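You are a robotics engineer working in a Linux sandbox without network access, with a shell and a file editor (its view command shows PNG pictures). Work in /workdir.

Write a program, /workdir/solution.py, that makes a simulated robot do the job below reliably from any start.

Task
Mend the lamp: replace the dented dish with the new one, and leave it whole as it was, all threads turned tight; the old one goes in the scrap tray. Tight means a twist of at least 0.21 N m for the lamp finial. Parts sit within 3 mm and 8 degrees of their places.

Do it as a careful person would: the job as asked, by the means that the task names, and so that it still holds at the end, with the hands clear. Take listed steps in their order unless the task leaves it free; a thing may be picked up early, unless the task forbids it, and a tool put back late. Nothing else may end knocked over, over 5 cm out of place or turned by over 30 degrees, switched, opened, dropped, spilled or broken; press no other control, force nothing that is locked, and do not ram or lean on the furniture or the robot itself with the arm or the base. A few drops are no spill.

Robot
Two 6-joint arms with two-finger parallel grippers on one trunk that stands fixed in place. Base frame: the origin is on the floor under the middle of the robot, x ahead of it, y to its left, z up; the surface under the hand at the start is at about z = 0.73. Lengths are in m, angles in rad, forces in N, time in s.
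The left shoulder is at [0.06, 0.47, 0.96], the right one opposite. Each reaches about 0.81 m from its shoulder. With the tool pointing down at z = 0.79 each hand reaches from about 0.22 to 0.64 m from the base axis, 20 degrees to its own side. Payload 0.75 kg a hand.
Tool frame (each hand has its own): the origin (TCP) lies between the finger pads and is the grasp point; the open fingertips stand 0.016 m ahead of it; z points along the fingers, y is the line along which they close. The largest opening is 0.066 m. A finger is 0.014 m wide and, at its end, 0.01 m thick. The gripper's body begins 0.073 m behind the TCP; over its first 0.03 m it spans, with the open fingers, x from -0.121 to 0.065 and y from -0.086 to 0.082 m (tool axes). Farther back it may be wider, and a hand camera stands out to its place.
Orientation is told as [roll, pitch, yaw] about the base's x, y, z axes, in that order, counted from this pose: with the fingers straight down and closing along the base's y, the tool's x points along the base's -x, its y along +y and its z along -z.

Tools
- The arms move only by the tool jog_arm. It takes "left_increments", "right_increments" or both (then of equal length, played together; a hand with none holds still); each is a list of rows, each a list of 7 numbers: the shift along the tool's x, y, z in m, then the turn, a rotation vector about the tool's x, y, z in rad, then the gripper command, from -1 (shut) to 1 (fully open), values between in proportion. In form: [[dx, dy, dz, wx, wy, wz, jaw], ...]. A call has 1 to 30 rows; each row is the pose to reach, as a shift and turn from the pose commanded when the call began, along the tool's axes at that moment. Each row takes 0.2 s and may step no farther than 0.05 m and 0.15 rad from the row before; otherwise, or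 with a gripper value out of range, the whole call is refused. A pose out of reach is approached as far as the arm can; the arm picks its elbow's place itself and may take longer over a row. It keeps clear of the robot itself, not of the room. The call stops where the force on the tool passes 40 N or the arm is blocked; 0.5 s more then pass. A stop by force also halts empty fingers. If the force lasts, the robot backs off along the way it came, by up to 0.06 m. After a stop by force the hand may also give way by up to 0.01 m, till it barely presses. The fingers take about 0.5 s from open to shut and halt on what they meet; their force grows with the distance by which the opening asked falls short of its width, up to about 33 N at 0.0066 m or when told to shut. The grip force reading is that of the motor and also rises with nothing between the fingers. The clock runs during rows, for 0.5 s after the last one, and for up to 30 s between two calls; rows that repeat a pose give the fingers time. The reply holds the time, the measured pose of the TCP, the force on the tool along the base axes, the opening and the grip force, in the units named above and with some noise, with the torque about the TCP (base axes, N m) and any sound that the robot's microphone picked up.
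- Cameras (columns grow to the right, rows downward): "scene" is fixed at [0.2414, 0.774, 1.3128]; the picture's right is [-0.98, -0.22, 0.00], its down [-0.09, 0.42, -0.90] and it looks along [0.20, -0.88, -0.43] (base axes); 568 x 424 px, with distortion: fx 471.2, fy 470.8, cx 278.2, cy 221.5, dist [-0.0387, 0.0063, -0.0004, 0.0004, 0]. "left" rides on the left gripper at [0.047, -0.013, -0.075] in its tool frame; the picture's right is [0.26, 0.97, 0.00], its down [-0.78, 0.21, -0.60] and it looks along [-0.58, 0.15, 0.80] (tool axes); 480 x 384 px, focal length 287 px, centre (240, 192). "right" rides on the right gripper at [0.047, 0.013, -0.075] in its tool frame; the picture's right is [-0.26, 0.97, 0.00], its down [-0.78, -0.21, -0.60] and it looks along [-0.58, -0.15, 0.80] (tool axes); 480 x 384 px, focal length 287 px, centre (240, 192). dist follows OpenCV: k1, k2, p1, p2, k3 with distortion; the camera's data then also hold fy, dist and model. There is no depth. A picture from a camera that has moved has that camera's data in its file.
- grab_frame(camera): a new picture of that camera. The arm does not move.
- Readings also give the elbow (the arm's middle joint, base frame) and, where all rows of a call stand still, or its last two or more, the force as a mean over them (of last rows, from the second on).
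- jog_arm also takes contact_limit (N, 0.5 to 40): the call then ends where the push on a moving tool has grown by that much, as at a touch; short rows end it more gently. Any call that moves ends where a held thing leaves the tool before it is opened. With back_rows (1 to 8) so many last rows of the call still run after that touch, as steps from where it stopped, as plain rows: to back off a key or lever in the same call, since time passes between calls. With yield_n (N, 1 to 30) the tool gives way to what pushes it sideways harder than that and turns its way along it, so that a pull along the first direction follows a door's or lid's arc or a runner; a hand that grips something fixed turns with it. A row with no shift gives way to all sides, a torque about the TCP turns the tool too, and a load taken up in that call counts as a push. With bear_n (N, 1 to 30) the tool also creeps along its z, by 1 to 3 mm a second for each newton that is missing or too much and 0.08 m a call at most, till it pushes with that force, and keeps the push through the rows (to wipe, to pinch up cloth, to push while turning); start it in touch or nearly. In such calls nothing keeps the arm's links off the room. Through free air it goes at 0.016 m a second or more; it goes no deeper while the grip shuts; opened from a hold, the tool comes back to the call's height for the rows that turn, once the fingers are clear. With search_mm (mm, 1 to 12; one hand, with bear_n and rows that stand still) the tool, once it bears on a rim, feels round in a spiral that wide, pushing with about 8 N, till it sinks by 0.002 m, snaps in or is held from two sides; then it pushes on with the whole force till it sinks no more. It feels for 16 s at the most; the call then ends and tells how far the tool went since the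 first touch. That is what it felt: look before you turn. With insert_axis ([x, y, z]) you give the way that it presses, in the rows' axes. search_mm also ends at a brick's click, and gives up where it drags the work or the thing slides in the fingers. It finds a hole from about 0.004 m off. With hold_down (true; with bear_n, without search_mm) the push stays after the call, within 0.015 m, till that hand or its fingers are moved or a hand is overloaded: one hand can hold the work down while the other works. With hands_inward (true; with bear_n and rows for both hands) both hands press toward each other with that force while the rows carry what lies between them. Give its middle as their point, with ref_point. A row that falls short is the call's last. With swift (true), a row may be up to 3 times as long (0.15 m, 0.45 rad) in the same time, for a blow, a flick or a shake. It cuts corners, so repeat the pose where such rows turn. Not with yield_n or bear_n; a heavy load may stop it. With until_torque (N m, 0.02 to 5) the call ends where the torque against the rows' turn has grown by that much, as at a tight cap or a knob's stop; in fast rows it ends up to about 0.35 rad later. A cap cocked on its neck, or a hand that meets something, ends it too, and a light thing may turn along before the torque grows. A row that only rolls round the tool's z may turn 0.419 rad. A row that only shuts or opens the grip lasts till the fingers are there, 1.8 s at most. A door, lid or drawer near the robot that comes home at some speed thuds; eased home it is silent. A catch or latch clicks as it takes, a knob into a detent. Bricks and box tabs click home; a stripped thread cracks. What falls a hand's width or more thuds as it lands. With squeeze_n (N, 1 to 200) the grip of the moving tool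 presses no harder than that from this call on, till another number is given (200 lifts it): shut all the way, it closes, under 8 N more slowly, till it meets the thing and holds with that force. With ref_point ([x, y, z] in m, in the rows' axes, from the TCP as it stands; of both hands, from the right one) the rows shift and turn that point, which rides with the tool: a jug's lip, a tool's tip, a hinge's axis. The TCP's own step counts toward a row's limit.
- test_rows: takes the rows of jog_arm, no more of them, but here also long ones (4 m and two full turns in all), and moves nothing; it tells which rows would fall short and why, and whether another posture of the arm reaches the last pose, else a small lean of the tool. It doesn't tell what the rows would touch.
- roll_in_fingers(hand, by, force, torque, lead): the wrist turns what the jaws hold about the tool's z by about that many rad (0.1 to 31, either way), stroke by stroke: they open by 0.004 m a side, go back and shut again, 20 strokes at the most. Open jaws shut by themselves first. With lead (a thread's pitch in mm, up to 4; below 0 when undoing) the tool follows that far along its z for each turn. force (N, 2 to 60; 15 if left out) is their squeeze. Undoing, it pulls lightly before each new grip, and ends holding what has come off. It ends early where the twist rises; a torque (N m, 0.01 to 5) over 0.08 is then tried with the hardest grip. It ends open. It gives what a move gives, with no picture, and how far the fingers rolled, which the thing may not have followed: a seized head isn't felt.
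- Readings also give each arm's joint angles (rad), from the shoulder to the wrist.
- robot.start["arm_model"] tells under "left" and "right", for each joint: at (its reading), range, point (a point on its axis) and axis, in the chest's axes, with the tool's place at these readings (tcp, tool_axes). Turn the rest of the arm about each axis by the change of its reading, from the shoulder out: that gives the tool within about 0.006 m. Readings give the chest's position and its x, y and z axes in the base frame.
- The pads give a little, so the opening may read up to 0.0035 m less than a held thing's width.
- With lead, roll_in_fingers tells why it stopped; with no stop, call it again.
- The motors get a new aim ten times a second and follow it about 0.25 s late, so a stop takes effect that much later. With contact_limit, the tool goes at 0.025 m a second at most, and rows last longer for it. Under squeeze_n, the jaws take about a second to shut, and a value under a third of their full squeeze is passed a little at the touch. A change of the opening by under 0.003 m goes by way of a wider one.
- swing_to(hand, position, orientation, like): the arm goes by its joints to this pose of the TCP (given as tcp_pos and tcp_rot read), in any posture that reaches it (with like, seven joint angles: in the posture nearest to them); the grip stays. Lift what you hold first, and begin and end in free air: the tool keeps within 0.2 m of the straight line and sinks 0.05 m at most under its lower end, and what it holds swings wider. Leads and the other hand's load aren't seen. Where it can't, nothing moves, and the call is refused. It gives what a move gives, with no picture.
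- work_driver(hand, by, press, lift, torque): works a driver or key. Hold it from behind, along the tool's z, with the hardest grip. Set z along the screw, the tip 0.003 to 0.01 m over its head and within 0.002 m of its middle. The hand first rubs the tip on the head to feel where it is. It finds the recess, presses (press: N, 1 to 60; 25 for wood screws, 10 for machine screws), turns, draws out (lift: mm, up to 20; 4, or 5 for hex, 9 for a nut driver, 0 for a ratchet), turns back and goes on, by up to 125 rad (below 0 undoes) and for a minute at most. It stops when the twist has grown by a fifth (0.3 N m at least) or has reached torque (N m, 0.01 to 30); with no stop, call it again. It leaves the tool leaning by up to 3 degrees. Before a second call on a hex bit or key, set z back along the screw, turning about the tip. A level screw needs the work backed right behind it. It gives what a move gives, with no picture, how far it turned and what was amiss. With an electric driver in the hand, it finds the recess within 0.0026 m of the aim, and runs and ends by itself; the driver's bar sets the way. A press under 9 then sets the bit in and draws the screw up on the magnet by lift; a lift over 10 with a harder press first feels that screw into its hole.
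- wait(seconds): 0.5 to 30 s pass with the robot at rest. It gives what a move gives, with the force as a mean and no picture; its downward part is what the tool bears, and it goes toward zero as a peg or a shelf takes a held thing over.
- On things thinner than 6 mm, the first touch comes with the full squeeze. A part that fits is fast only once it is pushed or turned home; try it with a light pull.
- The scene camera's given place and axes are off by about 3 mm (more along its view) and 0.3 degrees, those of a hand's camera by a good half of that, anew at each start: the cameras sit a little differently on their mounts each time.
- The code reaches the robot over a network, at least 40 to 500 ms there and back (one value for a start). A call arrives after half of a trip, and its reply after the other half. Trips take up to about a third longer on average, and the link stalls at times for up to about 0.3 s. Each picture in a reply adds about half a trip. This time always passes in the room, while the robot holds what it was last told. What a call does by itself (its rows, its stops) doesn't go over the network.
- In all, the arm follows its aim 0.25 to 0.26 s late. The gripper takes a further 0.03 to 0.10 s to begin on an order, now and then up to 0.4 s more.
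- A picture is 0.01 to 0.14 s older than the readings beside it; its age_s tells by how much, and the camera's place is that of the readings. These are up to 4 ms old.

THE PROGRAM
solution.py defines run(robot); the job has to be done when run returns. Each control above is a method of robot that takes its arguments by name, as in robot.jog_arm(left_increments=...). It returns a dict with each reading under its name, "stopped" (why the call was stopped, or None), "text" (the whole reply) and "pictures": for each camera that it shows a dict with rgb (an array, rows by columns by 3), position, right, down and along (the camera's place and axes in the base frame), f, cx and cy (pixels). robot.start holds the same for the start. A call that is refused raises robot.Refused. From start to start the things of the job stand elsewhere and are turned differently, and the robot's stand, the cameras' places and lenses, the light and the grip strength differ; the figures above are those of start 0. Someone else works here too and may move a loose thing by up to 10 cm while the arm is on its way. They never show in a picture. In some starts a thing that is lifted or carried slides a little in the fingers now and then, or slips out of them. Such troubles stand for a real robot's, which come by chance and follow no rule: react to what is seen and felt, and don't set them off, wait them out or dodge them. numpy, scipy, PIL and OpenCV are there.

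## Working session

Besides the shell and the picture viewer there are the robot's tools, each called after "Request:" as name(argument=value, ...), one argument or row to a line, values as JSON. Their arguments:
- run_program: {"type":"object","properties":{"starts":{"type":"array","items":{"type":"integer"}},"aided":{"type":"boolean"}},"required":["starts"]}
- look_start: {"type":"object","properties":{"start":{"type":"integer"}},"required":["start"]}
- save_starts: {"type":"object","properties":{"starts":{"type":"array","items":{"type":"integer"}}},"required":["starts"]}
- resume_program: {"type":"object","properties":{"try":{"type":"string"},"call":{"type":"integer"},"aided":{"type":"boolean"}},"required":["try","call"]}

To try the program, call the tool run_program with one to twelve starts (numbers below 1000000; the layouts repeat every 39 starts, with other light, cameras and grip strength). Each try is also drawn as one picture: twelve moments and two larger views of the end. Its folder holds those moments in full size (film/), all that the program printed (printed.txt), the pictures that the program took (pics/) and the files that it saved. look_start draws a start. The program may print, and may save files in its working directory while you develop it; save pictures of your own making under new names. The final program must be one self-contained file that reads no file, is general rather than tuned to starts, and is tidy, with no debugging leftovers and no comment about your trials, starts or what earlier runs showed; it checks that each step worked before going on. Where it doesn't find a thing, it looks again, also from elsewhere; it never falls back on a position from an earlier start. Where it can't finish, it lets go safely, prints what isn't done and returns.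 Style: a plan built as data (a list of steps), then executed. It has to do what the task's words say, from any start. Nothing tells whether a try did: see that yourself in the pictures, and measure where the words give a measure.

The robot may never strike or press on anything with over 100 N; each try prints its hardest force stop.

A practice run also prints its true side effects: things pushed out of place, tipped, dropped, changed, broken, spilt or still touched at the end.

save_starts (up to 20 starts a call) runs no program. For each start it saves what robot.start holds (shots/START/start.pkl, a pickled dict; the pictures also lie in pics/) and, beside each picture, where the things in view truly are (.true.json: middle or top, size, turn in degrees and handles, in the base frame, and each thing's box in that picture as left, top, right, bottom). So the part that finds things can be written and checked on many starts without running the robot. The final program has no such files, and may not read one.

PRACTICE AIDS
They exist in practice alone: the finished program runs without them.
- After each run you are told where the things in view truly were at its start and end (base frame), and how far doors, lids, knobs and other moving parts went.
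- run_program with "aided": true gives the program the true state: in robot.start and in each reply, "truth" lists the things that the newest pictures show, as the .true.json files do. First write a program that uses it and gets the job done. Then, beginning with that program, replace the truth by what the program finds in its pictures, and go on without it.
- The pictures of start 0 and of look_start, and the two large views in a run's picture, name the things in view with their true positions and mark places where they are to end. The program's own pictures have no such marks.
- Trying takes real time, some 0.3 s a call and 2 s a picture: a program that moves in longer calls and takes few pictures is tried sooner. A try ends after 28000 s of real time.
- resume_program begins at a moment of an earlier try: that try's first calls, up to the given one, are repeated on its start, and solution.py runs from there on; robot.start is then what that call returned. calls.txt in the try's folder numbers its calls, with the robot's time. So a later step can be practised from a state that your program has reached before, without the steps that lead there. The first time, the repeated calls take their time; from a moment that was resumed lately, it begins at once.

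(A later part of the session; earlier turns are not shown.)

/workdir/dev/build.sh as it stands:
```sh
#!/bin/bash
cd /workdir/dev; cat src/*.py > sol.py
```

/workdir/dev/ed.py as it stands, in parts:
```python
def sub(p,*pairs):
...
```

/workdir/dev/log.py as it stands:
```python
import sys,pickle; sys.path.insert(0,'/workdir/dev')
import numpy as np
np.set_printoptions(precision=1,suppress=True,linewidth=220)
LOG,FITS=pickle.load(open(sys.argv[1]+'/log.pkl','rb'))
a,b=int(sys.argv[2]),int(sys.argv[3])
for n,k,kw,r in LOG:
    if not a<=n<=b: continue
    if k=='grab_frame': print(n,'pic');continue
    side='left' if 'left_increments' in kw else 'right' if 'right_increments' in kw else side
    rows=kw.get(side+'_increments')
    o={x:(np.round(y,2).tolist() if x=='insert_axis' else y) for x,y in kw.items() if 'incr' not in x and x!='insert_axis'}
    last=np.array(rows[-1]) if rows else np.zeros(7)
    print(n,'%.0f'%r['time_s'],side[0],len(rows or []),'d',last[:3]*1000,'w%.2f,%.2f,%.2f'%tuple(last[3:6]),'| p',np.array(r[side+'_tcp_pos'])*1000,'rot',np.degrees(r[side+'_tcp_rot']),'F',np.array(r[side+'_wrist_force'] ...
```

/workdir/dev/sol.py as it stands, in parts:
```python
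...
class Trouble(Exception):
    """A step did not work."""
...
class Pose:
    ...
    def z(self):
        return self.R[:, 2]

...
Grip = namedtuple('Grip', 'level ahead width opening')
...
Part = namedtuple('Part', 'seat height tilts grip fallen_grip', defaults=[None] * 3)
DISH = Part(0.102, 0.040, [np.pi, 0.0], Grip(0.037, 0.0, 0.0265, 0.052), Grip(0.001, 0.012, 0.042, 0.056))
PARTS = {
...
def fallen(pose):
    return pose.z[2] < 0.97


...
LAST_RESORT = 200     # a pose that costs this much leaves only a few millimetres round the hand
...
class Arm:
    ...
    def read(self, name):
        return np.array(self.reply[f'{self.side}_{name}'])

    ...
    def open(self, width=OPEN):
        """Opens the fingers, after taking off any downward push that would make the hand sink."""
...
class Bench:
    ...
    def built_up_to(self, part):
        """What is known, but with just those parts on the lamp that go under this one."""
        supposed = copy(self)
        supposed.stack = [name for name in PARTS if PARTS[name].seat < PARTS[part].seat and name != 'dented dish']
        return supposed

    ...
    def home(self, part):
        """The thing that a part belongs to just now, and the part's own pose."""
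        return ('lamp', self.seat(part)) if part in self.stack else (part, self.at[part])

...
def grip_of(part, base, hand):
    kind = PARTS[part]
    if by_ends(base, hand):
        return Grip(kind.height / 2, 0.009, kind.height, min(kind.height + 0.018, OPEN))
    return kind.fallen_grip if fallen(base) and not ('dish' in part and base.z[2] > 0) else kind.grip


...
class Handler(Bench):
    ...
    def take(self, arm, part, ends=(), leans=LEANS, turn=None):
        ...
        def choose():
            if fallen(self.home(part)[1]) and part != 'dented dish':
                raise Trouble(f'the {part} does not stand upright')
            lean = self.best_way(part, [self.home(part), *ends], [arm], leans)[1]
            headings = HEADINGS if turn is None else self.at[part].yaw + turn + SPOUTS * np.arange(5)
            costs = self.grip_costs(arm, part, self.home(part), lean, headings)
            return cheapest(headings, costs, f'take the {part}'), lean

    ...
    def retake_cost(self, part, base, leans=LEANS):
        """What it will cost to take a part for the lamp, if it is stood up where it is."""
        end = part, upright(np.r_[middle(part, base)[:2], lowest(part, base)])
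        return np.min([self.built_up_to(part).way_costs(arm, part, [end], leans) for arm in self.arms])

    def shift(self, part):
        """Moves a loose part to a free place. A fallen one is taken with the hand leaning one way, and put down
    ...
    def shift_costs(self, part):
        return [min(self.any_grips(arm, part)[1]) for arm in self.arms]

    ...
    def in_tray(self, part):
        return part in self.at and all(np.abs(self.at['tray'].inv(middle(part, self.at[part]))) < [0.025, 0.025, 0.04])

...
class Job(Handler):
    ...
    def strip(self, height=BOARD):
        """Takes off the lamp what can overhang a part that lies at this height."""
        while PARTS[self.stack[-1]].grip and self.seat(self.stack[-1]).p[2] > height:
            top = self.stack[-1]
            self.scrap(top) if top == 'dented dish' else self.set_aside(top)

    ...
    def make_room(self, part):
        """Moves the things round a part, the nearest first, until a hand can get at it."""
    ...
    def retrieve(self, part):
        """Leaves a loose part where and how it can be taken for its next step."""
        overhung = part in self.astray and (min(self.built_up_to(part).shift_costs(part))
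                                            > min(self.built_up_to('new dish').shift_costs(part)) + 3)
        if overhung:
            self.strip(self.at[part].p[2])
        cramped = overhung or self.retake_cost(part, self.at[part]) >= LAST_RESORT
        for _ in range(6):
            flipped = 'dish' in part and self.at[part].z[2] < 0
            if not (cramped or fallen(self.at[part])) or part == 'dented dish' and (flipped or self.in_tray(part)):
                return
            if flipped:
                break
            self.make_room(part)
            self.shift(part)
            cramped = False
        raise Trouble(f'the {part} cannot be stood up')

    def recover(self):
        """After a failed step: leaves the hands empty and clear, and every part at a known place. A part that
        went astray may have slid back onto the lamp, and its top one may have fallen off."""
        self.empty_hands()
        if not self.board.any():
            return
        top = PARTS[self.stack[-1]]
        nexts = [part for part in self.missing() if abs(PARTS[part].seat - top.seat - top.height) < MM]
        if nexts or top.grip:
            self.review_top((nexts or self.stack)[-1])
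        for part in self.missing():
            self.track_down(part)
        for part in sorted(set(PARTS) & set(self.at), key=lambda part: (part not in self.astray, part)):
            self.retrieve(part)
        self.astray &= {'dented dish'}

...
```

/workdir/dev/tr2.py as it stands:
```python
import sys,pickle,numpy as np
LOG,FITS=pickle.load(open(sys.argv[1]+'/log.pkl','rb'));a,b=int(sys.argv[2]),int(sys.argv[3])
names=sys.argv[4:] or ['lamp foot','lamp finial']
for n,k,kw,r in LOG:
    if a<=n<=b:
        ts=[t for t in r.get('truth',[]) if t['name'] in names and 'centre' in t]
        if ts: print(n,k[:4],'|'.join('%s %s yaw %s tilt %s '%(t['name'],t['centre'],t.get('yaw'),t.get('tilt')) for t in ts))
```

```bash
cd /workdir; python dev/log.py runs/041_start189 6 22 | cut -c1-260; cat runs/041_start189/dev.txt | tail -8 | cut -c1-200; python dev/tr2.py runs/041_start189 8 20 | cut -c1-250; grep -n "finger\|pad" -i /dev/null; ls runs/041_start189/film | head -20
```

```text
6 374 r 8 d [ 3.8  1.1 50. ] w0.00,0.00,0.00 | p [502.  -74.8 798.7] rot [-0.1 -4.2 36. ] F [-8.2 -7.5 -1.1] Tz -0.02 w 56.2  
7 pic
8 376 r 5 d [ 0.3 -1.1  0.2] w-0.00,0.00,-0.00 | p [501.1 -75.8 798.4] rot [-0.2 -4.  36. ] F [-8.  -7.8 -0.9] Tz 0.00 w 56.2  
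9 378 r 5 d [-1.5 -0.2  0.2] w-0.00,-0.00,0.00 | p [503.4 -73.9 798.4] rot [ 0.4 -4.3 36. ] F [6.2 6.2 0. ] Tz -0.01 w 56.2  
10 379 r 5 d [ 1.5 -0.4 -0. ] w0.01,0.00,0.00 | p [502.1 -75.9 797.9] rot [-0.2 -4.1 36.2] F [-7.5 -6.2  0.3] Tz 0.02 w 56.2  
11 380 r 1 d [0. 0. 0.] w0.00,0.00,0.00 | p [501.9 -76.2 798.9] rot [-0.1 -4.  35.9] F [-9.  -7.1 -0.8] Tz 0.00 w 49.9  
12 382 r 5 d [0. 0. 0.] w0.00,0.00,0.00 | p [503.7 -74.5 797.7] rot [-0.1 -4.7 36. ] F [-10.2  -9.5   9.1] Tz 0.04 w 49.9 {'bear_n': 3} 
13 385 r 10 d [0. 0. 0.] w0.00,0.00,0.00 | p [506.2 -72.5 802.1] rot [ 0.  -5.4 36. ] F [6.8 6.4 5.7] Tz 0.01 w 40.0 {'squeeze_n': 8, 'bear_n': 3} 
14 386 r 10 d [ -3.9  -0.  -41.8] w-0.00,0.00,0.00 | p [506.2 -72.8 804.6] rot [ 0.  -5.3 36. ] F [2.9 2.2 1.9] Tz -0.01 w 26.3  stopped in row 2 (right hand): the held thing left
15 387 l 1 d [0. 0. 0.] w0.00,0.00,0.00 | p [ 269.4  417.4 1118.9] rot [1.8 0.2 0.1] F [-0.2 -0.5  0. ] Tz 0.03 w 66.0  
16 388 l 1 d [0. 0. 0.] w0.00,0.00,0.00 | p [ 269.4  417.4 1118.9] rot [1.8 0.2 0.1] F [0.2 0.6 0. ] Tz 0.02 w 66.0  
17 393 r 22 d [ -11.    -0.  -119.4] w-0.00,-0.03,0.00 | p [506.1 -73.8 916.2] rot [ 0.1 -6.6 35.9] F [11.3 10.5  1.1] Tz 0.00 w 0.1  
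18 395 r 6 d [ -4.1 -10.6  35.7] w0.00,0.02,0.05 | p [520.1 -77.3 884.1] rot [ 0.3 -5.7 32.8] F [10.5  7.2  0.1] Tz -0.01 w 0.1  
  2   359   fit dented 0.66 186 d [-7.8 11.7 -0. ] [  -0.1   -0.2 -170.7] 1.5s
  2   359   fit dented 0.67 186 d [ 0.  0. -0.] [  -0.1   -0.2 -170.7] 1.6s
  2   359  seen r dented dish [502.1 -75.7 787.6] err [-3.9 10.3 42.6] E [-2.5  3.4  0. ]
  4   370   fit dented 0.67 228 d [ 0.9  0.7 -0.3] [-0.1 -0.1 -0.2] 0.3s
  4   370  seen r dented dish [503.  -74.9 787.4] err [-3.  11.1 42.4] E [-2.5  3.4  0. ]
  7   374   fit dented 0.56 301 d [-0.5 -0.2 -0.5] [ 0.  -0.2 -0.1] 0.2s
  7   374  seen r dented dish [502.4 -75.1 786.8] err [-3.6 10.9 41.8] E [-2.5  3.4  0. ]
 14   386 STOP stopped in row 2 (right hand): the held thing left the tool; the commanded pose is now the measured one
8 jog_ lamp foot [0.378, -0.178, 0.847] yaw -92.0 tilt 0 |lamp finial [0.513, -0.313, 0.771] yaw -74.0 tilt 0 
9 jog_ lamp foot [0.378, -0.178, 0.847] yaw -92.0 tilt 0 |lamp finial [0.513, -0.313, 0.771] yaw -74.0 tilt 0 
10 jog_ lamp foot [0.378, -0.178, 0.847] yaw -92.0 tilt 0 |lamp finial [0.513, -0.313, 0.771] yaw -74.0 tilt 0 
11 jog_ lamp foot [0.378, -0.178, 0.847] yaw -92.0 tilt 0 |lamp finial [0.513, -0.313, 0.771] yaw -74.0 tilt 0 
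12 jog_ lamp foot [0.378, -0.178, 0.847] yaw -92.0 tilt 0 |lamp finial [0.513, -0.313, 0.771] yaw -74.0 tilt 0 
13 jog_ lamp foot [0.378, -0.178, 0.847] yaw -92.0 tilt 0 |lamp finial [0.513, -0.313, 0.771] yaw -74.0 tilt 0 
14 jog_ lamp foot [0.378, -0.178, 0.847] yaw -92.0 tilt 0 |lamp finial [0.513, -0.313, 0.771] yaw -74.0 tilt 0 
15 jog_ lamp foot [0.378, -0.178, 0.847] yaw -92.0 tilt 0 |lamp finial [0.513, -0.313, 0.771] yaw -74.0 tilt 0 
16 jog_ lamp foot [0.378, -0.178, 0.847] yaw -92.0 tilt 0 |lamp finial [0.513, -0.313, 0.771] yaw -74.0 tilt 0 
17 jog_ lamp foot [0.378, -0.178, 0.847] yaw -92.0 tilt 0 |lamp finial [0.513, -0.313, 0.771] yaw -74.0 tilt 0 
18 jog_ lamp foot [0.378, -0.178, 0.847] yaw -92.0 tilt 0 |lamp finial [0.513, -0.313, 0.771] yaw -74.0 tilt 0 
00_357s.png
01_357s.png
02_357s.png
03_376s.png
04_376s.png
05_376s.png
06_376s.png
07_376s.png
08_376s.png
09_395s.png
10_395s.png
11_395s.png
```

```bash
cd /workdir/dev; PYTHONPATH=. python - <<'EOF'
from ed import sub
sub('b_shapes.py',
 ("DISH = Part(0.102, 0.040, [np.pi, 0.0], Grip(0.037, 0.0, 0.0265, 0.052), Grip(0.001, 0.012, 0.042, 0.056))",
  "BY_HUB = Grip(0.037, 0.0, 0.0265, 0.052)\nDISH = Part(0.102, 0.040, [np.pi, 0.0], BY_HUB, BY_HUB)"))
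sub('f_handle.py',
 ("    return kind.fallen_grip if fallen(base) and not ('dish' in part and base.z[2] > 0) else kind.grip","    return kind.fallen_grip if fallen(base) else kind.grip"),
 ("            if fallen(self.home(part)[1]) and part != 'dented dish':","            if fallen(self.home(part)[1]):"))
sub('g_steps.py',
 (("        overhung = part in self.astray and","    def recover(self):"),'''        if part == 'dented dish' and self.in_tray(part):
            return
        if 'dish' in part and self.at[part].z[2] < 0:
            raise Trouble(f'the {part} lies upside down, where the fingers get no hold on it')
        overhung = part in self.astray and (min(self.built_up_to(part).shift_costs(part))
                                            > min(self.built_up_to('new dish').shift_costs(part)) + 3)
        if overhung:
            self.strip(self.at[part].p[2])
        cramped = overhung or self.retake_cost(part, self.at[part]) >= LAST_RESORT
        for _ in range(6):
            if not (cramped or fallen(self.at[part])):
                return
            self.make_room(part)
            self.shift(part)
            cramped = False
        raise Trouble(f'the {part} cannot be stood up')

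'''))
EOF
cd ..; bash dev/build.sh; awk 'length>120' dev/sol.py; sed -n '/def retrieve/,/def withdraw/p' dev/sol.py; (OMP_NUM_THREADS=1 timeout 400 python dev/mockrec2.py "[1,2]" > /tmp/m1.txt 2>&1 &); OMP_NUM_THREADS=1 timeout 400 python dev/mock.py 34 22 35 2>&1 | cut -c1-80; OMP_NUM_THREADS=1 timeout 300 python dev/mockrec2.py "[3]" | tail -5 | cut -c1-250; cut -c1-250 /tmp/m1.txt | tail
```

```text
    def retrieve(self, part):
        """Leaves a loose part where and how it can be taken for its next step."""
        if part == 'dented dish' and self.in_tray(part):
            return
        if 'dish' in part and self.at[part].z[2] < 0:
            raise Trouble(f'the {part} lies upside down, where the fingers get no hold on it')
        overhung = part in self.astray and (min(self.built_up_to(part).shift_costs(part))
                                            > min(self.built_up_to('new dish').shift_costs(part)) + 3)
        if overhung:
            self.strip(self.at[part].p[2])
        cramped = overhung or self.retake_cost(part, self.at[part]) >= LAST_RESORT
        for _ in range(6):
            if not (cramped or fallen(self.at[part])):
                return
            self.make_room(part)
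            self.shift(part)
            cramped = False
        raise Trouble(f'the {part} cannot be stood up')

    def recover(self):
        """After a failed step: leaves the hands empty and clear, and every part at a known place. A part that
        went astray may have slid back onto the lamp, and its top one may have fallen off."""
        self.empty_hands()
        if not self.board.any():
            return
        top = PARTS[self.stack[-1]]
        nexts = [part for part in self.missing() if abs(PARTS[part].seat - top.seat - top.height) < MM]
        if nexts or top.grip:
            self.review_top((nexts or self.stack)[-1])
        for part in self.missing():
            self.track_down(part)
        for part in sorted(set(PARTS) & set(self.at), key=lambda part: (part not in self.astray, part)):
            self.retrieve(part)
        self.astray &= {'dented dish'}

    def withdraw(self):
34 ok t=553 calls=207 pics=61 cpu=41 fin:l0.00 ^48 [0.46 0.11 gap 83] col:l0.00 
22 ok t=993 calls=345 pics=99 cpu=45 fin:r0.28 ^10 [0.52 -0.30 gap 120] col:r0.2
35 ok t=569 calls=219 pics=66 cpu=49 fin:r0.00 ^10 [0.49 -0.38 gap 81] col:r0.00
ok   3 L30 0 finial r0.107 b210 tilt 0.0 yaw 156 at 0.28 -0.02 cpu 57 t 584 [] 
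ok   1 L17 1 short stem r0.142 b342 tilt 0.0 yaw 152 at 0.62 0.05 short stem r0.105 b194 tilt 0.0 yaw 119 at 0.38 0.07 cpu 60 t 1110 ['inspect the short stem: there is no way to look at the short stem'] 
ok   2 L30 0 short stem r0.108 b33 tilt 1.6 yaw 262 at 0.47 0.10 cpu 69 t 619 [] 
```

```bash
cd /workdir; bash dev/build.sh; wc -l dev/sol.py; ls runs | tail -5; cp dev/sol.py solution.py; python -c "import ast;ast.parse(open('solution.py').read())"; grep -n "truth\|open(" solution.py | head
```

```text
1939 dev/sol.py
039_start186
039_start189
039_start190
040_start189
041_start189
723:    def open(self, width=OPEN):
1229:            arm.open(grip_of(part, base, arm.tool).opening)
1323:        arm.open(PARTS[part].grip.opening)
1326:            arm.open()
1520:        arm.open(min(OPEN, arm.read('width') + 0.026))
1523:        arm.open()
1645:            arm.open()
1655:            arm.open()
1669:            arm.open()
1777:        arm.open()
```

```bash
cd /workdir; sed -n 1,520p dev/sol.py
```

```text
"""Mend the temple lamp: swap its dented dish for the new one and tighten the finial again.

The hand cameras find each thing by fitting its outline to the picture. The same fit shows how
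far the hand leans from what the motors read, so every grip is aimed relative to the thing itself.
Lengths are in m and angles in rad, except in the shape tables (mm, degrees).
"""
from collections import Counter, namedtuple
from copy import copy
from functools import lru_cache, partial
from itertools import islice, product

import cv2
import numpy as np
from scipy.spatial.transform import Rotation

MM = 0.001
UP = np.array([0.0, 0.0, 1.0])
TURN = 2 * np.pi


class Trouble(Exception):
    """A step did not work."""


# ---------------------------------------------------------------- geometry

def rot(vector):
    return Rotation.from_rotvec(vector).as_matrix()


def rotvec(matrix):
    return Rotation.from_matrix(matrix).as_rotvec()


def norm(v):
    return np.sqrt(np.einsum('...i,...i', v, v))


def unit(v):
    return v / np.maximum(norm(v), 1e-12)[..., None]


def bearing(v):
    return np.arctan2(v[..., 1], v[..., 0])


def wrap(angle, period=TURN):
    return (angle + period / 2) % period - period / 2


def turn_onto(a, b):
    """The shortest rotation that takes direction a to direction b."""
    axis = np.cross(a, b)
    return rot(unit(axis) * np.arctan2(norm(axis), a @ b))


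class Pose:
    """A place p and axes R (columns). Called on points, it maps them to the outer frame."""

    def __init__(self, p=(0, 0, 0), R=np.eye(3)):
        self.p, self.R = np.array(p, float), np.array(R, float)

    def __call__(self, points):
        return np.asarray(points) @ self.R.T + self.p

    def __matmul__(self, other):
        return Pose(self(other.p), self.R @ other.R)

    def __add__(self, shift):
        return Pose(self.p + shift, self.R)

    @property
    def inv(self):
        return Pose(-self.R.T @ self.p, self.R.T)

    @property
    def z(self):
        return self.R[:, 2]

    @property
    def yaw(self):
        return bearing((turn_onto(self.z, UP) @ self.R)[:, 0])

    def turned(self, R, about):
        return Pose(about + R @ (self.p - about), R @ self.R)

    def toward(self, other, share):
        return Pose(self.p + share * (other.p - self.p), rot(share * rotvec(other.R @ self.R.T)) @ self.R)


def upright(p, yaw=0.0):
    return Pose(p, rot(yaw * UP))


# ---------------------------------------------------------------- shapes of the things
# edges(eye, step) gives points on the lines that an eye sees, their directions, and the outward
# normal where a line is part of the silhouette. hides(points, rays) tells which points lie behind
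# the shape, from samples along their lines of sight. cloud holds points on its surface.

class Lathe:
    """A turned body, from its outline (radius, height), bottom first."""

    def __init__(self, outline, bore=0.0):
        self.outline = np.reshape(outline, (-1, 2)) * MM
        self.bore = bore * MM
        (_, bottom), (_, top) = self.outline[[0, -1]]
        heights = np.r_[self.outline[:, 1], np.arange(bottom, top, 0.012)]
        radii = np.interp(heights, *self.outline.T[::-1])
        self.cloud = np.array([[r * np.cos(a), r * np.sin(a), z]
                               for r, z in zip(radii, heights) for a in np.arange(16) * TURN / 16])

    def edges(self, eye, step):
        line = np.vstack([[self.bore, self.outline[0, 1]], self.outline, [self.bore, self.outline[-1, 1]]])
        sides = np.diff(line, axis=0)
        normals = unit(sides[:, ::-1] * [1, -1])
        away = norm(eye[:2]) + 1e-9
        rows = [np.zeros((0, 9))]
        for start, side, n in zip(line, sides, normals):
            lever = n[0] * start[0] - n[1] * (eye[2] - start[1])
            if abs(lever) < abs(n[0]) * away:
                count = max(1, round(norm(side) / step))
                grazing = np.arccos(lever / (n[0] * away))
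                rows += [[*(start + side * (k + 0.5) / count), angle, *unit(side), 0, *n, 1]
                         for k in range(count) for angle in (-grazing, grazing)]
        corners = list(zip(line[1:-1], normals[:-1], normals[1:]))
        if self.bore:
            inward = np.array([-1, 0])
            corners += [(line[0], inward, normals[0]), (line[-1], normals[-1], inward)]
        for (r, z), below, above in corners:
            if below[0] * above[1] > below[1] * above[0]:
                count = TURN * r / step * (3 if r == self.bore else 1)      # a bore is small but telling
                angles = np.linspace(-np.pi, np.pi, max(8, int(count)), endpoint=False)
                one, two = (n[0] * (away * np.cos(angles) - r) + n[1] * (eye[2] - z) > 0 for n in (below, above))
                ring = np.tile([r, z, 0, 0, 0, 1, *unit(below + above), 0], (len(angles), 1))
                ring[:, 2], ring[:, 8] = angles, (one != two) & (r > self.bore)
                rows.append(ring[(one != two) | (one & two & (below @ above < 0.6))])
        r, z, angle, along_r, along_z, around, normal_r, normal_z, outer = np.vstack(rows).T[..., None]
        out = np.hstack([np.cos(angle + bearing(eye)), np.sin(angle + bearing(eye)), 0 * angle])
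        return (out * r + UP * z, out * along_r + UP * along_z + np.cross(UP, out) * around,
                (out * normal_r + UP * normal_z) * outer)

    def hides(self, points, rays):
        radius = np.interp(rays[..., 2], *self.outline.T[::-1], left=0, right=0)
        return (np.hypot(rays[..., 0], rays[..., 1]) < radius - 0.4 * MM).any(1)


class Bowl:
    """The five-spouted bowl of a dish, from its rim (angle from a spout, radius), its height,
    and its dents (angle, depth, half width)."""

    def __init__(self, rim, height, dents=()):
        self.table = np.reshape(rim, (-1, 2)) * [np.pi / 180, MM]
        self.dents = np.reshape(dents, (-1, 3)) * [np.pi / 180, MM, np.pi / 180]
        self.height = height * MM
        self.cloud = self.rim(np.arange(30) * TURN / 30)

    def rim(self, angle):
        middle, depth, width = self.dents.T
        dent = np.exp(-0.5 * (wrap(angle[:, None] - middle) / width) ** 2) @ depth
        r = np.interp(np.abs(wrap(angle, SPOUTS)), *self.table.T) - dent
        return np.stack([r * np.cos(angle), r * np.sin(angle), self.height - 0.47 * dent], -1)

    def edges(self, eye, step):
        angle = np.linspace(0, TURN, int(0.25 / step), endpoint=False)
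        outer, along = self.rim(angle), unit(self.rim(angle + 0.02) - self.rim(angle - 0.02))
        inner = outer * [0.928, 0.928, 1.02]
        return np.r_[outer, inner], np.r_[along, along], np.r_[np.cross(along, UP), 0 * along]

    def hides(self, points, rays):
        def depth(q):
            share = norm(q[..., :2]) / np.interp(np.abs(wrap(bearing(q), SPOUTS)), *self.table.T)
            floor = self.height * np.maximum((share - 0.45) / 0.55, 0.16)
            return np.minimum(q[..., 2] - floor, self.height - q[..., 2])

        held_in = (depth(points) > -MM) & (points[:, 2] > 7 * MM) & (rays[:, -1, 2] > points[:, 2] + 0.04)
        return (depth(rays) > 0.3 * MM).any(1) & ~held_in


class Tray:
    """A square tray, from its half widths at the bottom and the rim, and its height."""

    def __init__(self, bottom, rim, height):
        self.rings = ((bottom * MM, 0.0), (rim * MM, height * MM))
        self.cloud = self.edges(UP, 0.015)[0]

    def edges(self, eye, step):
        rows = []
        for out in np.array([[1, 0, 0], [0, 1, 0], [-1, 0, 0], [0, -1, 0]]):
            along, facing = np.cross(UP, out), eye @ out > self.rings[1][0] + 0.1 * eye[2]
            for half, z in self.rings[0 if facing else 1:]:
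                rows += [(out * half + along * s + UP * z, along, out * (not (facing and z)))
                         for s in np.arange(0.012 - half, half - 0.012, step)]
        return np.transpose(rows, (1, 0, 2))

    def hides(self, points, rays):
        return np.zeros(len(points), bool)


class Fingers:
    """The straight edges of the two open fingers, in the tool frame."""

    OUTLINE = np.array([[25, 27.8, -55], [9, 0.5, 15.5], [-0.4, -0.2, 14], [-27.3, 7.5, -55]]) * MM
    hides = Tray.hides

    @classmethod
    def corners(cls, width):
        return [(cls.OUTLINE + [0, width / 2, 0]) * [1, side, 1] for side in (-1, 1)]

    def edges(self, eye, step):
        rows = [(a + (b - a) * share, unit(b - a), np.zeros(3))
                for finger in self.corners(OPEN) for a, b in zip(finger, finger[1:])
                for share in np.linspace(0, 1, int(norm(b - a) / step) + 3)[1:-1]]
        return np.transpose(rows, (1, 0, 2))


OPEN = 0.066          # largest opening of the fingers
SPOUTS = TURN / 5     # angle between two spouts of a dish
BOARD = 0.745         # rough height of the work board
ROD_TIP = 0.203       # above the bottom of the foot
PITCH = 0.001         # of the finial's thread

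HUB = Lathe([21.3, 0, 21, 3.5, 11.3, 3.6, 11.2, 14, 12.1, 15, 12.3, 34, 13.1, 35.5, 13.7, 40], 3.5)
RIM = [0, 59, 2.5, 58.2, 5, 56.2, 8, 53.1, 12, 49.5, 18, 47.7, 36, 47.6]
SHAPES = {
    'foot': [Lathe([58, 0, 59, 3.6, 56, 7.4, 50.3, 13.8, 43.7, 20, 35, 26, 22, 31, 15, 34, 12, 37, 15.5, 40, 14, 44]),
             Lathe([3, 44, 3, ROD_TIP / MM])],
    'long stem': [Lathe([14, 0, 15.5, 1.6, 15.6, 4.8, 13.5, 6.5, 9.5, 8, 13.2, 11.8, 14.5, 16, 14.5, 20.6, 13, 24.6,
                         9.5, 29, 13, 33.4, 14.5, 37.4, 14.5, 42, 13.2, 46.2, 9.5, 50, 13.5, 51.5, 15.6, 53.2,
                         15.5, 56.4, 14, 58], 3.5)],
    'dented dish': [HUB, Bowl(RIM, 21.8, [178.5, 5.5, 10.4, 252, 4.6, 8.3, 323.6, 7.9, 13.8])],
    'new dish': [HUB, Bowl(RIM, 21.8)],
    'short stem': [Lathe([14.4, 0, 15.7, 1.4, 15.7, 5.2, 13.5, 6.5, 9.5, 8, 12.5, 10, 13.6, 13, 12.3, 16, 9.4, 18,
                          12.3, 20, 13.6, 23, 12.5, 26, 9.5, 28, 13.5, 29.5, 15.7, 30.8, 15.7, 34.6, 14.4, 36], 3.5)],
    'collar': [Lathe([14.4, 0, 17.7, 2.3, 20.1, 4.8, 21.5, 8.5, 21.6, 18], 3.5)],
    'finial': [Lathe([14.7, 0, 14.6, 14.2, 7.6, 16.3, 11.3, 19.3, 13, 23, 12.8, 26.9, 10.6, 30.9, 5.5, 34, 8, 35.8,
                      4, 38.1, 4.5, 41.1, 3.1, 47, 0.4, 52])],
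    'tray': [Tray(73, 75, 24)],
}

# The pads, 'ahead' of the TCP, take a part at the height 'level', where it is 'width' wide;
# they come to it with the given opening.
Grip = namedtuple('Grip', 'level ahead width opening')
# seat: height of the part's bottom in the lamp; tilts: those at which it rests after a fall;
# grip and fallen_grip: how it is taken when it stands, and when it does not.
Part = namedtuple('Part', 'seat height tilts grip fallen_grip', defaults=[None] * 3)
BY_HUB = Grip(0.037, 0.0, 0.0265, 0.052)
DISH = Part(0.102, 0.040, [np.pi, 0.0], BY_HUB, BY_HUB)
PARTS = {
    'foot': Part(0.0, 0.044),
    'long stem': Part(0.044, 0.058),
    'dented dish': DISH,
    'new dish': DISH,
    'short stem': Part(0.142, 0.036, [np.pi / 2],
                       Grip(0.032, -0.006, 0.0296, OPEN), Grip(0.018, 0.009, 0.0285, 0.049)),
    'collar': Part(0.178, 0.018, [np.pi / 2, np.pi],
                   Grip(0.014, 0.007, 0.0425, OPEN), Grip(0.009, 0.009, 0.0425, 0.061)),
    'finial': Part(0.196, 0.052, [1.745],
                   Grip(0.010, 0.010, 0.0283, OPEN), Grip(0.011, 0.010, 0.0283, 0.047)),
}


def model_of(name):
    """A model is a tuple of (shape, height of its bottom)."""
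    return tuple((shape, 0.0) for shape in SHAPES[name])


@lru_cache
def cloud_of(model):
    points = np.vstack([shape.cloud + level * UP for shape, level in model])
    return points[np.unique(np.round(points / 0.012), axis=0, return_index=True)[1]]


def fallen(pose):
    return pose.z[2] < 0.97


def on_end(pose):
    return abs(pose.z[2]) >= 0.97


def middle(part, pose):
    return pose(PARTS[part].height / 2 * UP)


def lowest(part, pose):
    return min(pose(shape.cloud)[:, 2].min() for shape in SHAPES[part])


def resting(part, R):
    """The pose of a part with these axes that lies on the origin of a level plane."""
    pose = Pose(R=R)
    return pose + -np.r_[middle(part, pose)[:2], lowest(part, pose)]


def fallen_poses(part, place, tilt):
    """All the ways in which a part may lie at a place with this tilt."""
    count = 15 if 'dish' in part else 12 if tilt < 3 else 1
    return [upright(place, k * TURN / count) @ resting(part, rot([0, tilt, 0])) for k in range(count)]

# ---------------------------------------------------------------- finding a shape in a picture

# score: the share of its visible edge points that a fit found; count: how many are visible;
# on_red: the share of its silhouette that stands out from the board; all_round: the share of its
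# silhouette that was found, as a mean over six sides; merit: for ranking fits.
Fit = namedtuple('Fit', 'pose score count on_red all_round merit', defaults=(0.0, 0, 0.0, 0.0, 0.0))


def best_of(fits):
    return max(fits, key=lambda fit: fit.merit)


def sample(image, uv, mode=cv2.INTER_LINEAR):
    grid = np.clip(uv, -9, 9999).astype(np.float32).reshape(len(uv), -1, 2)
    return cv2.remap(image, grid, None, mode).reshape(uv.shape[:-1] + image.shape[2:])


def doubled(normals):
    """Directions as (cos, sin) of twice their angle, so that opposite ones are alike."""
    return np.stack([normals[:, 0] ** 2 - normals[:, 1] ** 2, 2 * normals[:, 0] * normals[:, 1]], 1)


def uncertainty(pose, pivot, shift, lean=0.002, spin=0.002, aim=0.0):
    """Covariance of a pose's (shift, turn): its own, and that of the camera's aim about the pivot."""
    own = np.diag(np.r_[np.broadcast_to(shift, 3), lean, lean, spin] ** 2)
    lever = np.r_[np.cross(np.eye(3), pose.p - pivot).T, np.eye(3)]
    return own + lever @ lever.T * aim ** 2


class Picture:
    """A hand camera's picture, as maps of its edges and of the board's red."""

    def __init__(self, shot, tool, mount):
        self.rgb, self.tool, self.camera = shot['rgb'], tool, tool @ mount
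        self.f, self.centre = shot['f'], np.array([shot['cx'], shot['cy']]) - 0.5
        smooth = cv2.GaussianBlur(self.rgb.astype(np.float32), (0, 0), 0.8)
        gx, gy = (cv2.Sobel(smooth, -1, *order) / 8 for order in ((1, 0), (0, 1)))
        xx, yy, xy = (gx * gx).sum(2), (gy * gy).sum(2), (gx * gy).sum(2)
        self.tensor = np.dstack([xx - yy, 2 * xy, xx + yy])
        self.field = self.tensor[..., :2] / (self.tensor[..., 2:] + 60)
        self.red = np.clip((np.log(smooth + 8) @ np.float32([1, -2, 1]) - 0.15) / 0.35, 0, 1)
        self.colour = np.log(cv2.blur(smooth, (3, 3)) + 23)
        self.free = np.zeros(xx.shape, np.uint8)
        self.free[3:-3, 3:-3] = 1

    def project(self, points):
        local = (points - self.camera.p) @ self.camera.R
        return local[..., :2] / np.maximum(local[..., 2:], 0.005) * self.f + self.centre

    def shows(self, uv):
        return sample(self.free, uv, cv2.INTER_NEAREST) > 0

    def shade(self, points):
        """How light these points are, in units of the board's red."""
        uv = self.project(points)
        return np.median(sample(self.rgb, uv)[self.shows(uv), 1]) / np.median(self.rgb[self.red > 0.9, 0])

    def cover(self, uv):
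        """Leaves the region around these picture points out of all later fits."""
        hull = cv2.convexHull(np.round(uv).astype(np.int32))
        cv2.fillPoly(self.free, [hull], 0)
        cv2.polylines(self.free, [hull], True, 0, 7)

    def cover_fingers(self, width):
        for corners in Fingers.corners(width):
            a, b, c, d = self.project(self.tool(corners))
            self.cover(np.array([b + 900 * unit(a - b), b, c, c + 900 * unit(d - c)]))

    def cover_thing(self, model, pose):
        points = pose(np.vstack([shape.cloud + level * UP for shape, level in model]))
        if ((points - self.camera.p) @ self.camera.z).min() > 0.01:
            self.cover(self.project(points))

    def outline(self, model, pose, spacing=3.0):
        """The model's visible edges in its own frame: rows of point, direction, normal, shape number."""
        eye = pose.inv(self.camera.p)
        rows = []
        for number, (shape, level) in enumerate(model):
            step = spacing * norm(eye - (level + 0.02) * UP) / self.f
            points, along, outward = shape.edges(eye - level * UP, step)
            rows.append(np.c_[points + level * UP, along, outward, np.full(len(points), number)])
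        edges = np.vstack(rows)
        rays = edges[:, None, :3] + unit(eye - edges[:, None, :3]) * np.linspace(0.04, 0.42, 45)[:, None] ** 2
        for shape, level in model:
            seen = ~shape.hides(edges[:, :3] - level * UP, rays - level * UP)
            edges, rays = edges[seen], rays[seen]
        return edges

    def lines(self, edges, pose):
        """The edge points in space, in the picture, and their outward normals in the picture."""
        points = pose(edges[:, :3])
        uv = self.project(points)
        along, outward = (self.project(points + 1e-4 * edges[:, k:k + 3] @ pose.R.T) - uv for k in (3, 6))
        normals = unit(along)[:, ::-1] * [1, -1]
        return points, uv, normals * np.where((outward * normals).sum(1) < 0, -1, 1)[:, None]

    def match(self, edges, pose, reach):
        """For each edge point: how a step of the pose moves it, how far along its normal the picture has
        that edge, how surely, how much redder it is outside, and whether the point is in view."""
        points, uv, normals = self.lines(edges, pose)
        offsets = np.arange(-reach - 1, reach + 1.1, 0.5)
        across = uv[:, None] + offsets[:, None] * normals[:, None]
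        tensor = sample(self.tensor, across)
        strength = np.sqrt(np.maximum(2 * (tensor[..., :2] * doubled(normals)[:, None]).sum(2) - tensor[..., 2], 0))
        outside, inside = (sample(self.red, across + side * normals[:, None]) for side in (2.5, -2.5))
        redder = (outside - inside) * edges[:, 6:9].any(1)[:, None]
        merit = ((1 + 0.8 * redder) * strength / (strength + 12) * np.exp(-0.5 * (offsets / reach) ** 2))[:, 1:-1]
        merit *= (strength[:, 1:-1] >= strength[:, :-2]) & (strength[:, 1:-1] > strength[:, 2:])
        each, best = np.arange(len(uv)), merit.argmax(1) + 1
        before, peak, after = (strength[each, best + k] for k in (-1, 0, 1))
        offset = offsets[best] + np.clip((before - after) / np.minimum(before - 2 * peak + after, -1e-6), -1, 1) / 4
        sure = (merit.max(1) > 0) * peak ** 2 / (peak ** 2 + 40) * np.minimum(1 + 0.8 * redder[each, best], 1)
        slope = np.c_[normals * self.f, -(normals * (uv - self.centre)).sum(1)] @ self.camera.R.T
        slope /= np.maximum((points - self.camera.p) @ self.camera.z, 0.005)[:, None]
        return np.c_[slope, np.cross(points - pose.p, slope)], offset, sure, redder[each, best], self.shows(uv)

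    def refine(self, model, pose, prior, spread, rounds=((8, 6), (4, 3, 2), (2, 2))):
        """Robust Gauss-Newton fit of the pose; spread is its covariance around the prior."""
        stiffness = np.linalg.inv(spread)
        for reaches in rounds:
            edges = self.outline(model, pose)
            if len(edges) < 8:
                return Fit(pose)
            for reach in reaches:
                jacobian, offset, sure, redder, shown = self.match(edges, pose, reach)
                drift = np.r_[pose.p - prior.p, rotvec(pose.R @ prior.R.T)]
                step = np.zeros(6)
                for _ in range(4):
                    weight = 0.25 * shown * sure / ((reach / 3) ** 2 + (offset - jacobian @ step) ** 2)
                    step = np.linalg.solve(jacobian.T * weight @ jacobian + stiffness,
                                           jacobian.T @ (weight * offset) - stiffness @ drift)
                pose = Pose(pose.p + step[:3], rot(step[3:]) @ pose.R)
        good = shown * sure * np.exp(-0.5 * ((offset - jacobian @ step) / 0.9) ** 2)
        count, silhouette = int(shown.sum()), shown & edges[:, 6:9].any(1)
        sides = np.round(bearing(self.lines(edges, pose)[2]) * 6 / TURN).astype(int) % 6
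        all_round = np.mean(np.bincount(sides, good * silhouette, 6) / np.bincount(sides, silhouette, 6).clip(2))
        return Fit(pose, good.sum() / max(count, 1), count, good @ redder / max(silhouette.sum(), 1), all_round,
                   good @ (1 + 0.8 * redder) - 0.25 * count)

    def search(self, model, priors, spread, tries=4000, keep=4):
        """Tries many poses around the priors on blurred edge maps, then refines the best few."""
        fields = [cv2.GaussianBlur(self.field * self.free[..., None], (0, 0), blur) for blur in (5, 3.5, 2.5)]
        random, root = np.random.default_rng(0), np.linalg.cholesky(spread)
        hopefuls = []
        for prior in priors:
            edges = self.outline(model, prior, 6.0)
            if len(edges) < 8:
                continue
            edges = edges[::len(edges) // 160 + 1]
            points, _, normals = self.lines(edges, prior)
            best = np.zeros((1, 6))
            for field, count, width in zip(fields, (tries, tries // 3, tries // 4), (1, 0.25, 0.1)):
                steps = best[np.arange(count) % len(best)] + width * random.normal(size=(count, 6)) @ root.T
                steps = np.r_[best, steps]
                uv = self.project((points - prior.p) @ rot(-steps[:, 3:]) + prior.p + steps[:, None, :3])
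                score = (sample(field, uv) * doubled(normals)).sum(2).mean(1)
                order = np.argsort(-score)[:40]
                best = steps[order]
            tried = []
            for k in order:
                if all(norm(uv[k] - uv[other]).mean() > 6 for other in tried):
                    tried.append(k)
                    hopefuls.append((score[k], Pose(prior.p + steps[k, :3], rot(steps[k, 3:]) @ prior.R), prior))
        hopefuls.sort(key=lambda h: -h[0])
        fits = [self.refine(model, pose, prior, spread) for _, pose, prior in hopefuls[:keep]]
        return best_of(fits + [self.refine(model, priors[0], priors[0], spread, ((4, 3), (2, 2)))])

# ---------------------------------------------------------------- moving an arm
# Joints: heading, rise of the upper arm, bend of the elbow, forearm roll, wrist pitch, hand roll.

LOWEST = np.array([-2.2, 0.19, 0.1, -2.2, 0.28, -2.95])
HIGHEST = np.array([2.2, 2.6, 2.6, 2.2, 2.12, 2.95])
FINGERS_DOWN = np.diag([-1.0, 1.0, -1.0])
TOUCH = 9             # a force, N, that the joints' friction does not account for
LAST_RESORT = 200     # a pose that costs this much leaves only a few millimetres round the hand


def euler(axes, angles):
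    return Rotation.from_euler(axes, angles).as_matrix()


def camera_pose(shot):
    return Pose(shot['position'], rot(rotvec(np.transpose([shot['right'], shot['down'], shot['along']]))))


class Arm:
    """One arm. Its poses are those of the true hand, as far as its camera has shown them."""

    def __init__(self, robot, side):
        self.robot, self.side = robot, side
        model = robot.start['arm_model'][side]
        shoulder, elbow, wrist = np.array(model['point'])[[1, 3, 5]]
        self.shoulder = shoulder + robot.start['chest position']
        self.upper, self.fore, self.hand = norm(elbow - shoulder), norm(wrist - elbow), norm(model['tcp'] - wrist)
        self.true_turn = np.eye(3)      # from the hand's axes as read to its true axes
        self.turns = {}                 # the same, as last seen at each thing
        self.ways = np.zeros(6)         # at which end of its play each joint stands
        self.jaw = 1.0
        self.load = self.load_pose = None
        self.note(robot.start)
        self.given_mount = self.mount = self.as_read.inv @ camera_pose(robot.start['pictures'][side])

    def note(self, reply):
        self.reply = reply
        self.as_read = Pose(self.read('tcp_pos'), euler('xyz', self.read('tcp_rot')) @ FINGERS_DOWN)

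    def read(self, name):
        return np.array(self.reply[f'{self.side}_{name}'])

    @property
    def tool(self):
        return Pose(self.as_read.p, self.true_turn @ self.as_read.R)

    @property
    def lean(self):
        return np.arccos(min(-self.tool.z[2], 1))

    @property
    def q(self):
        return self.solve(self.tool)[0]
```

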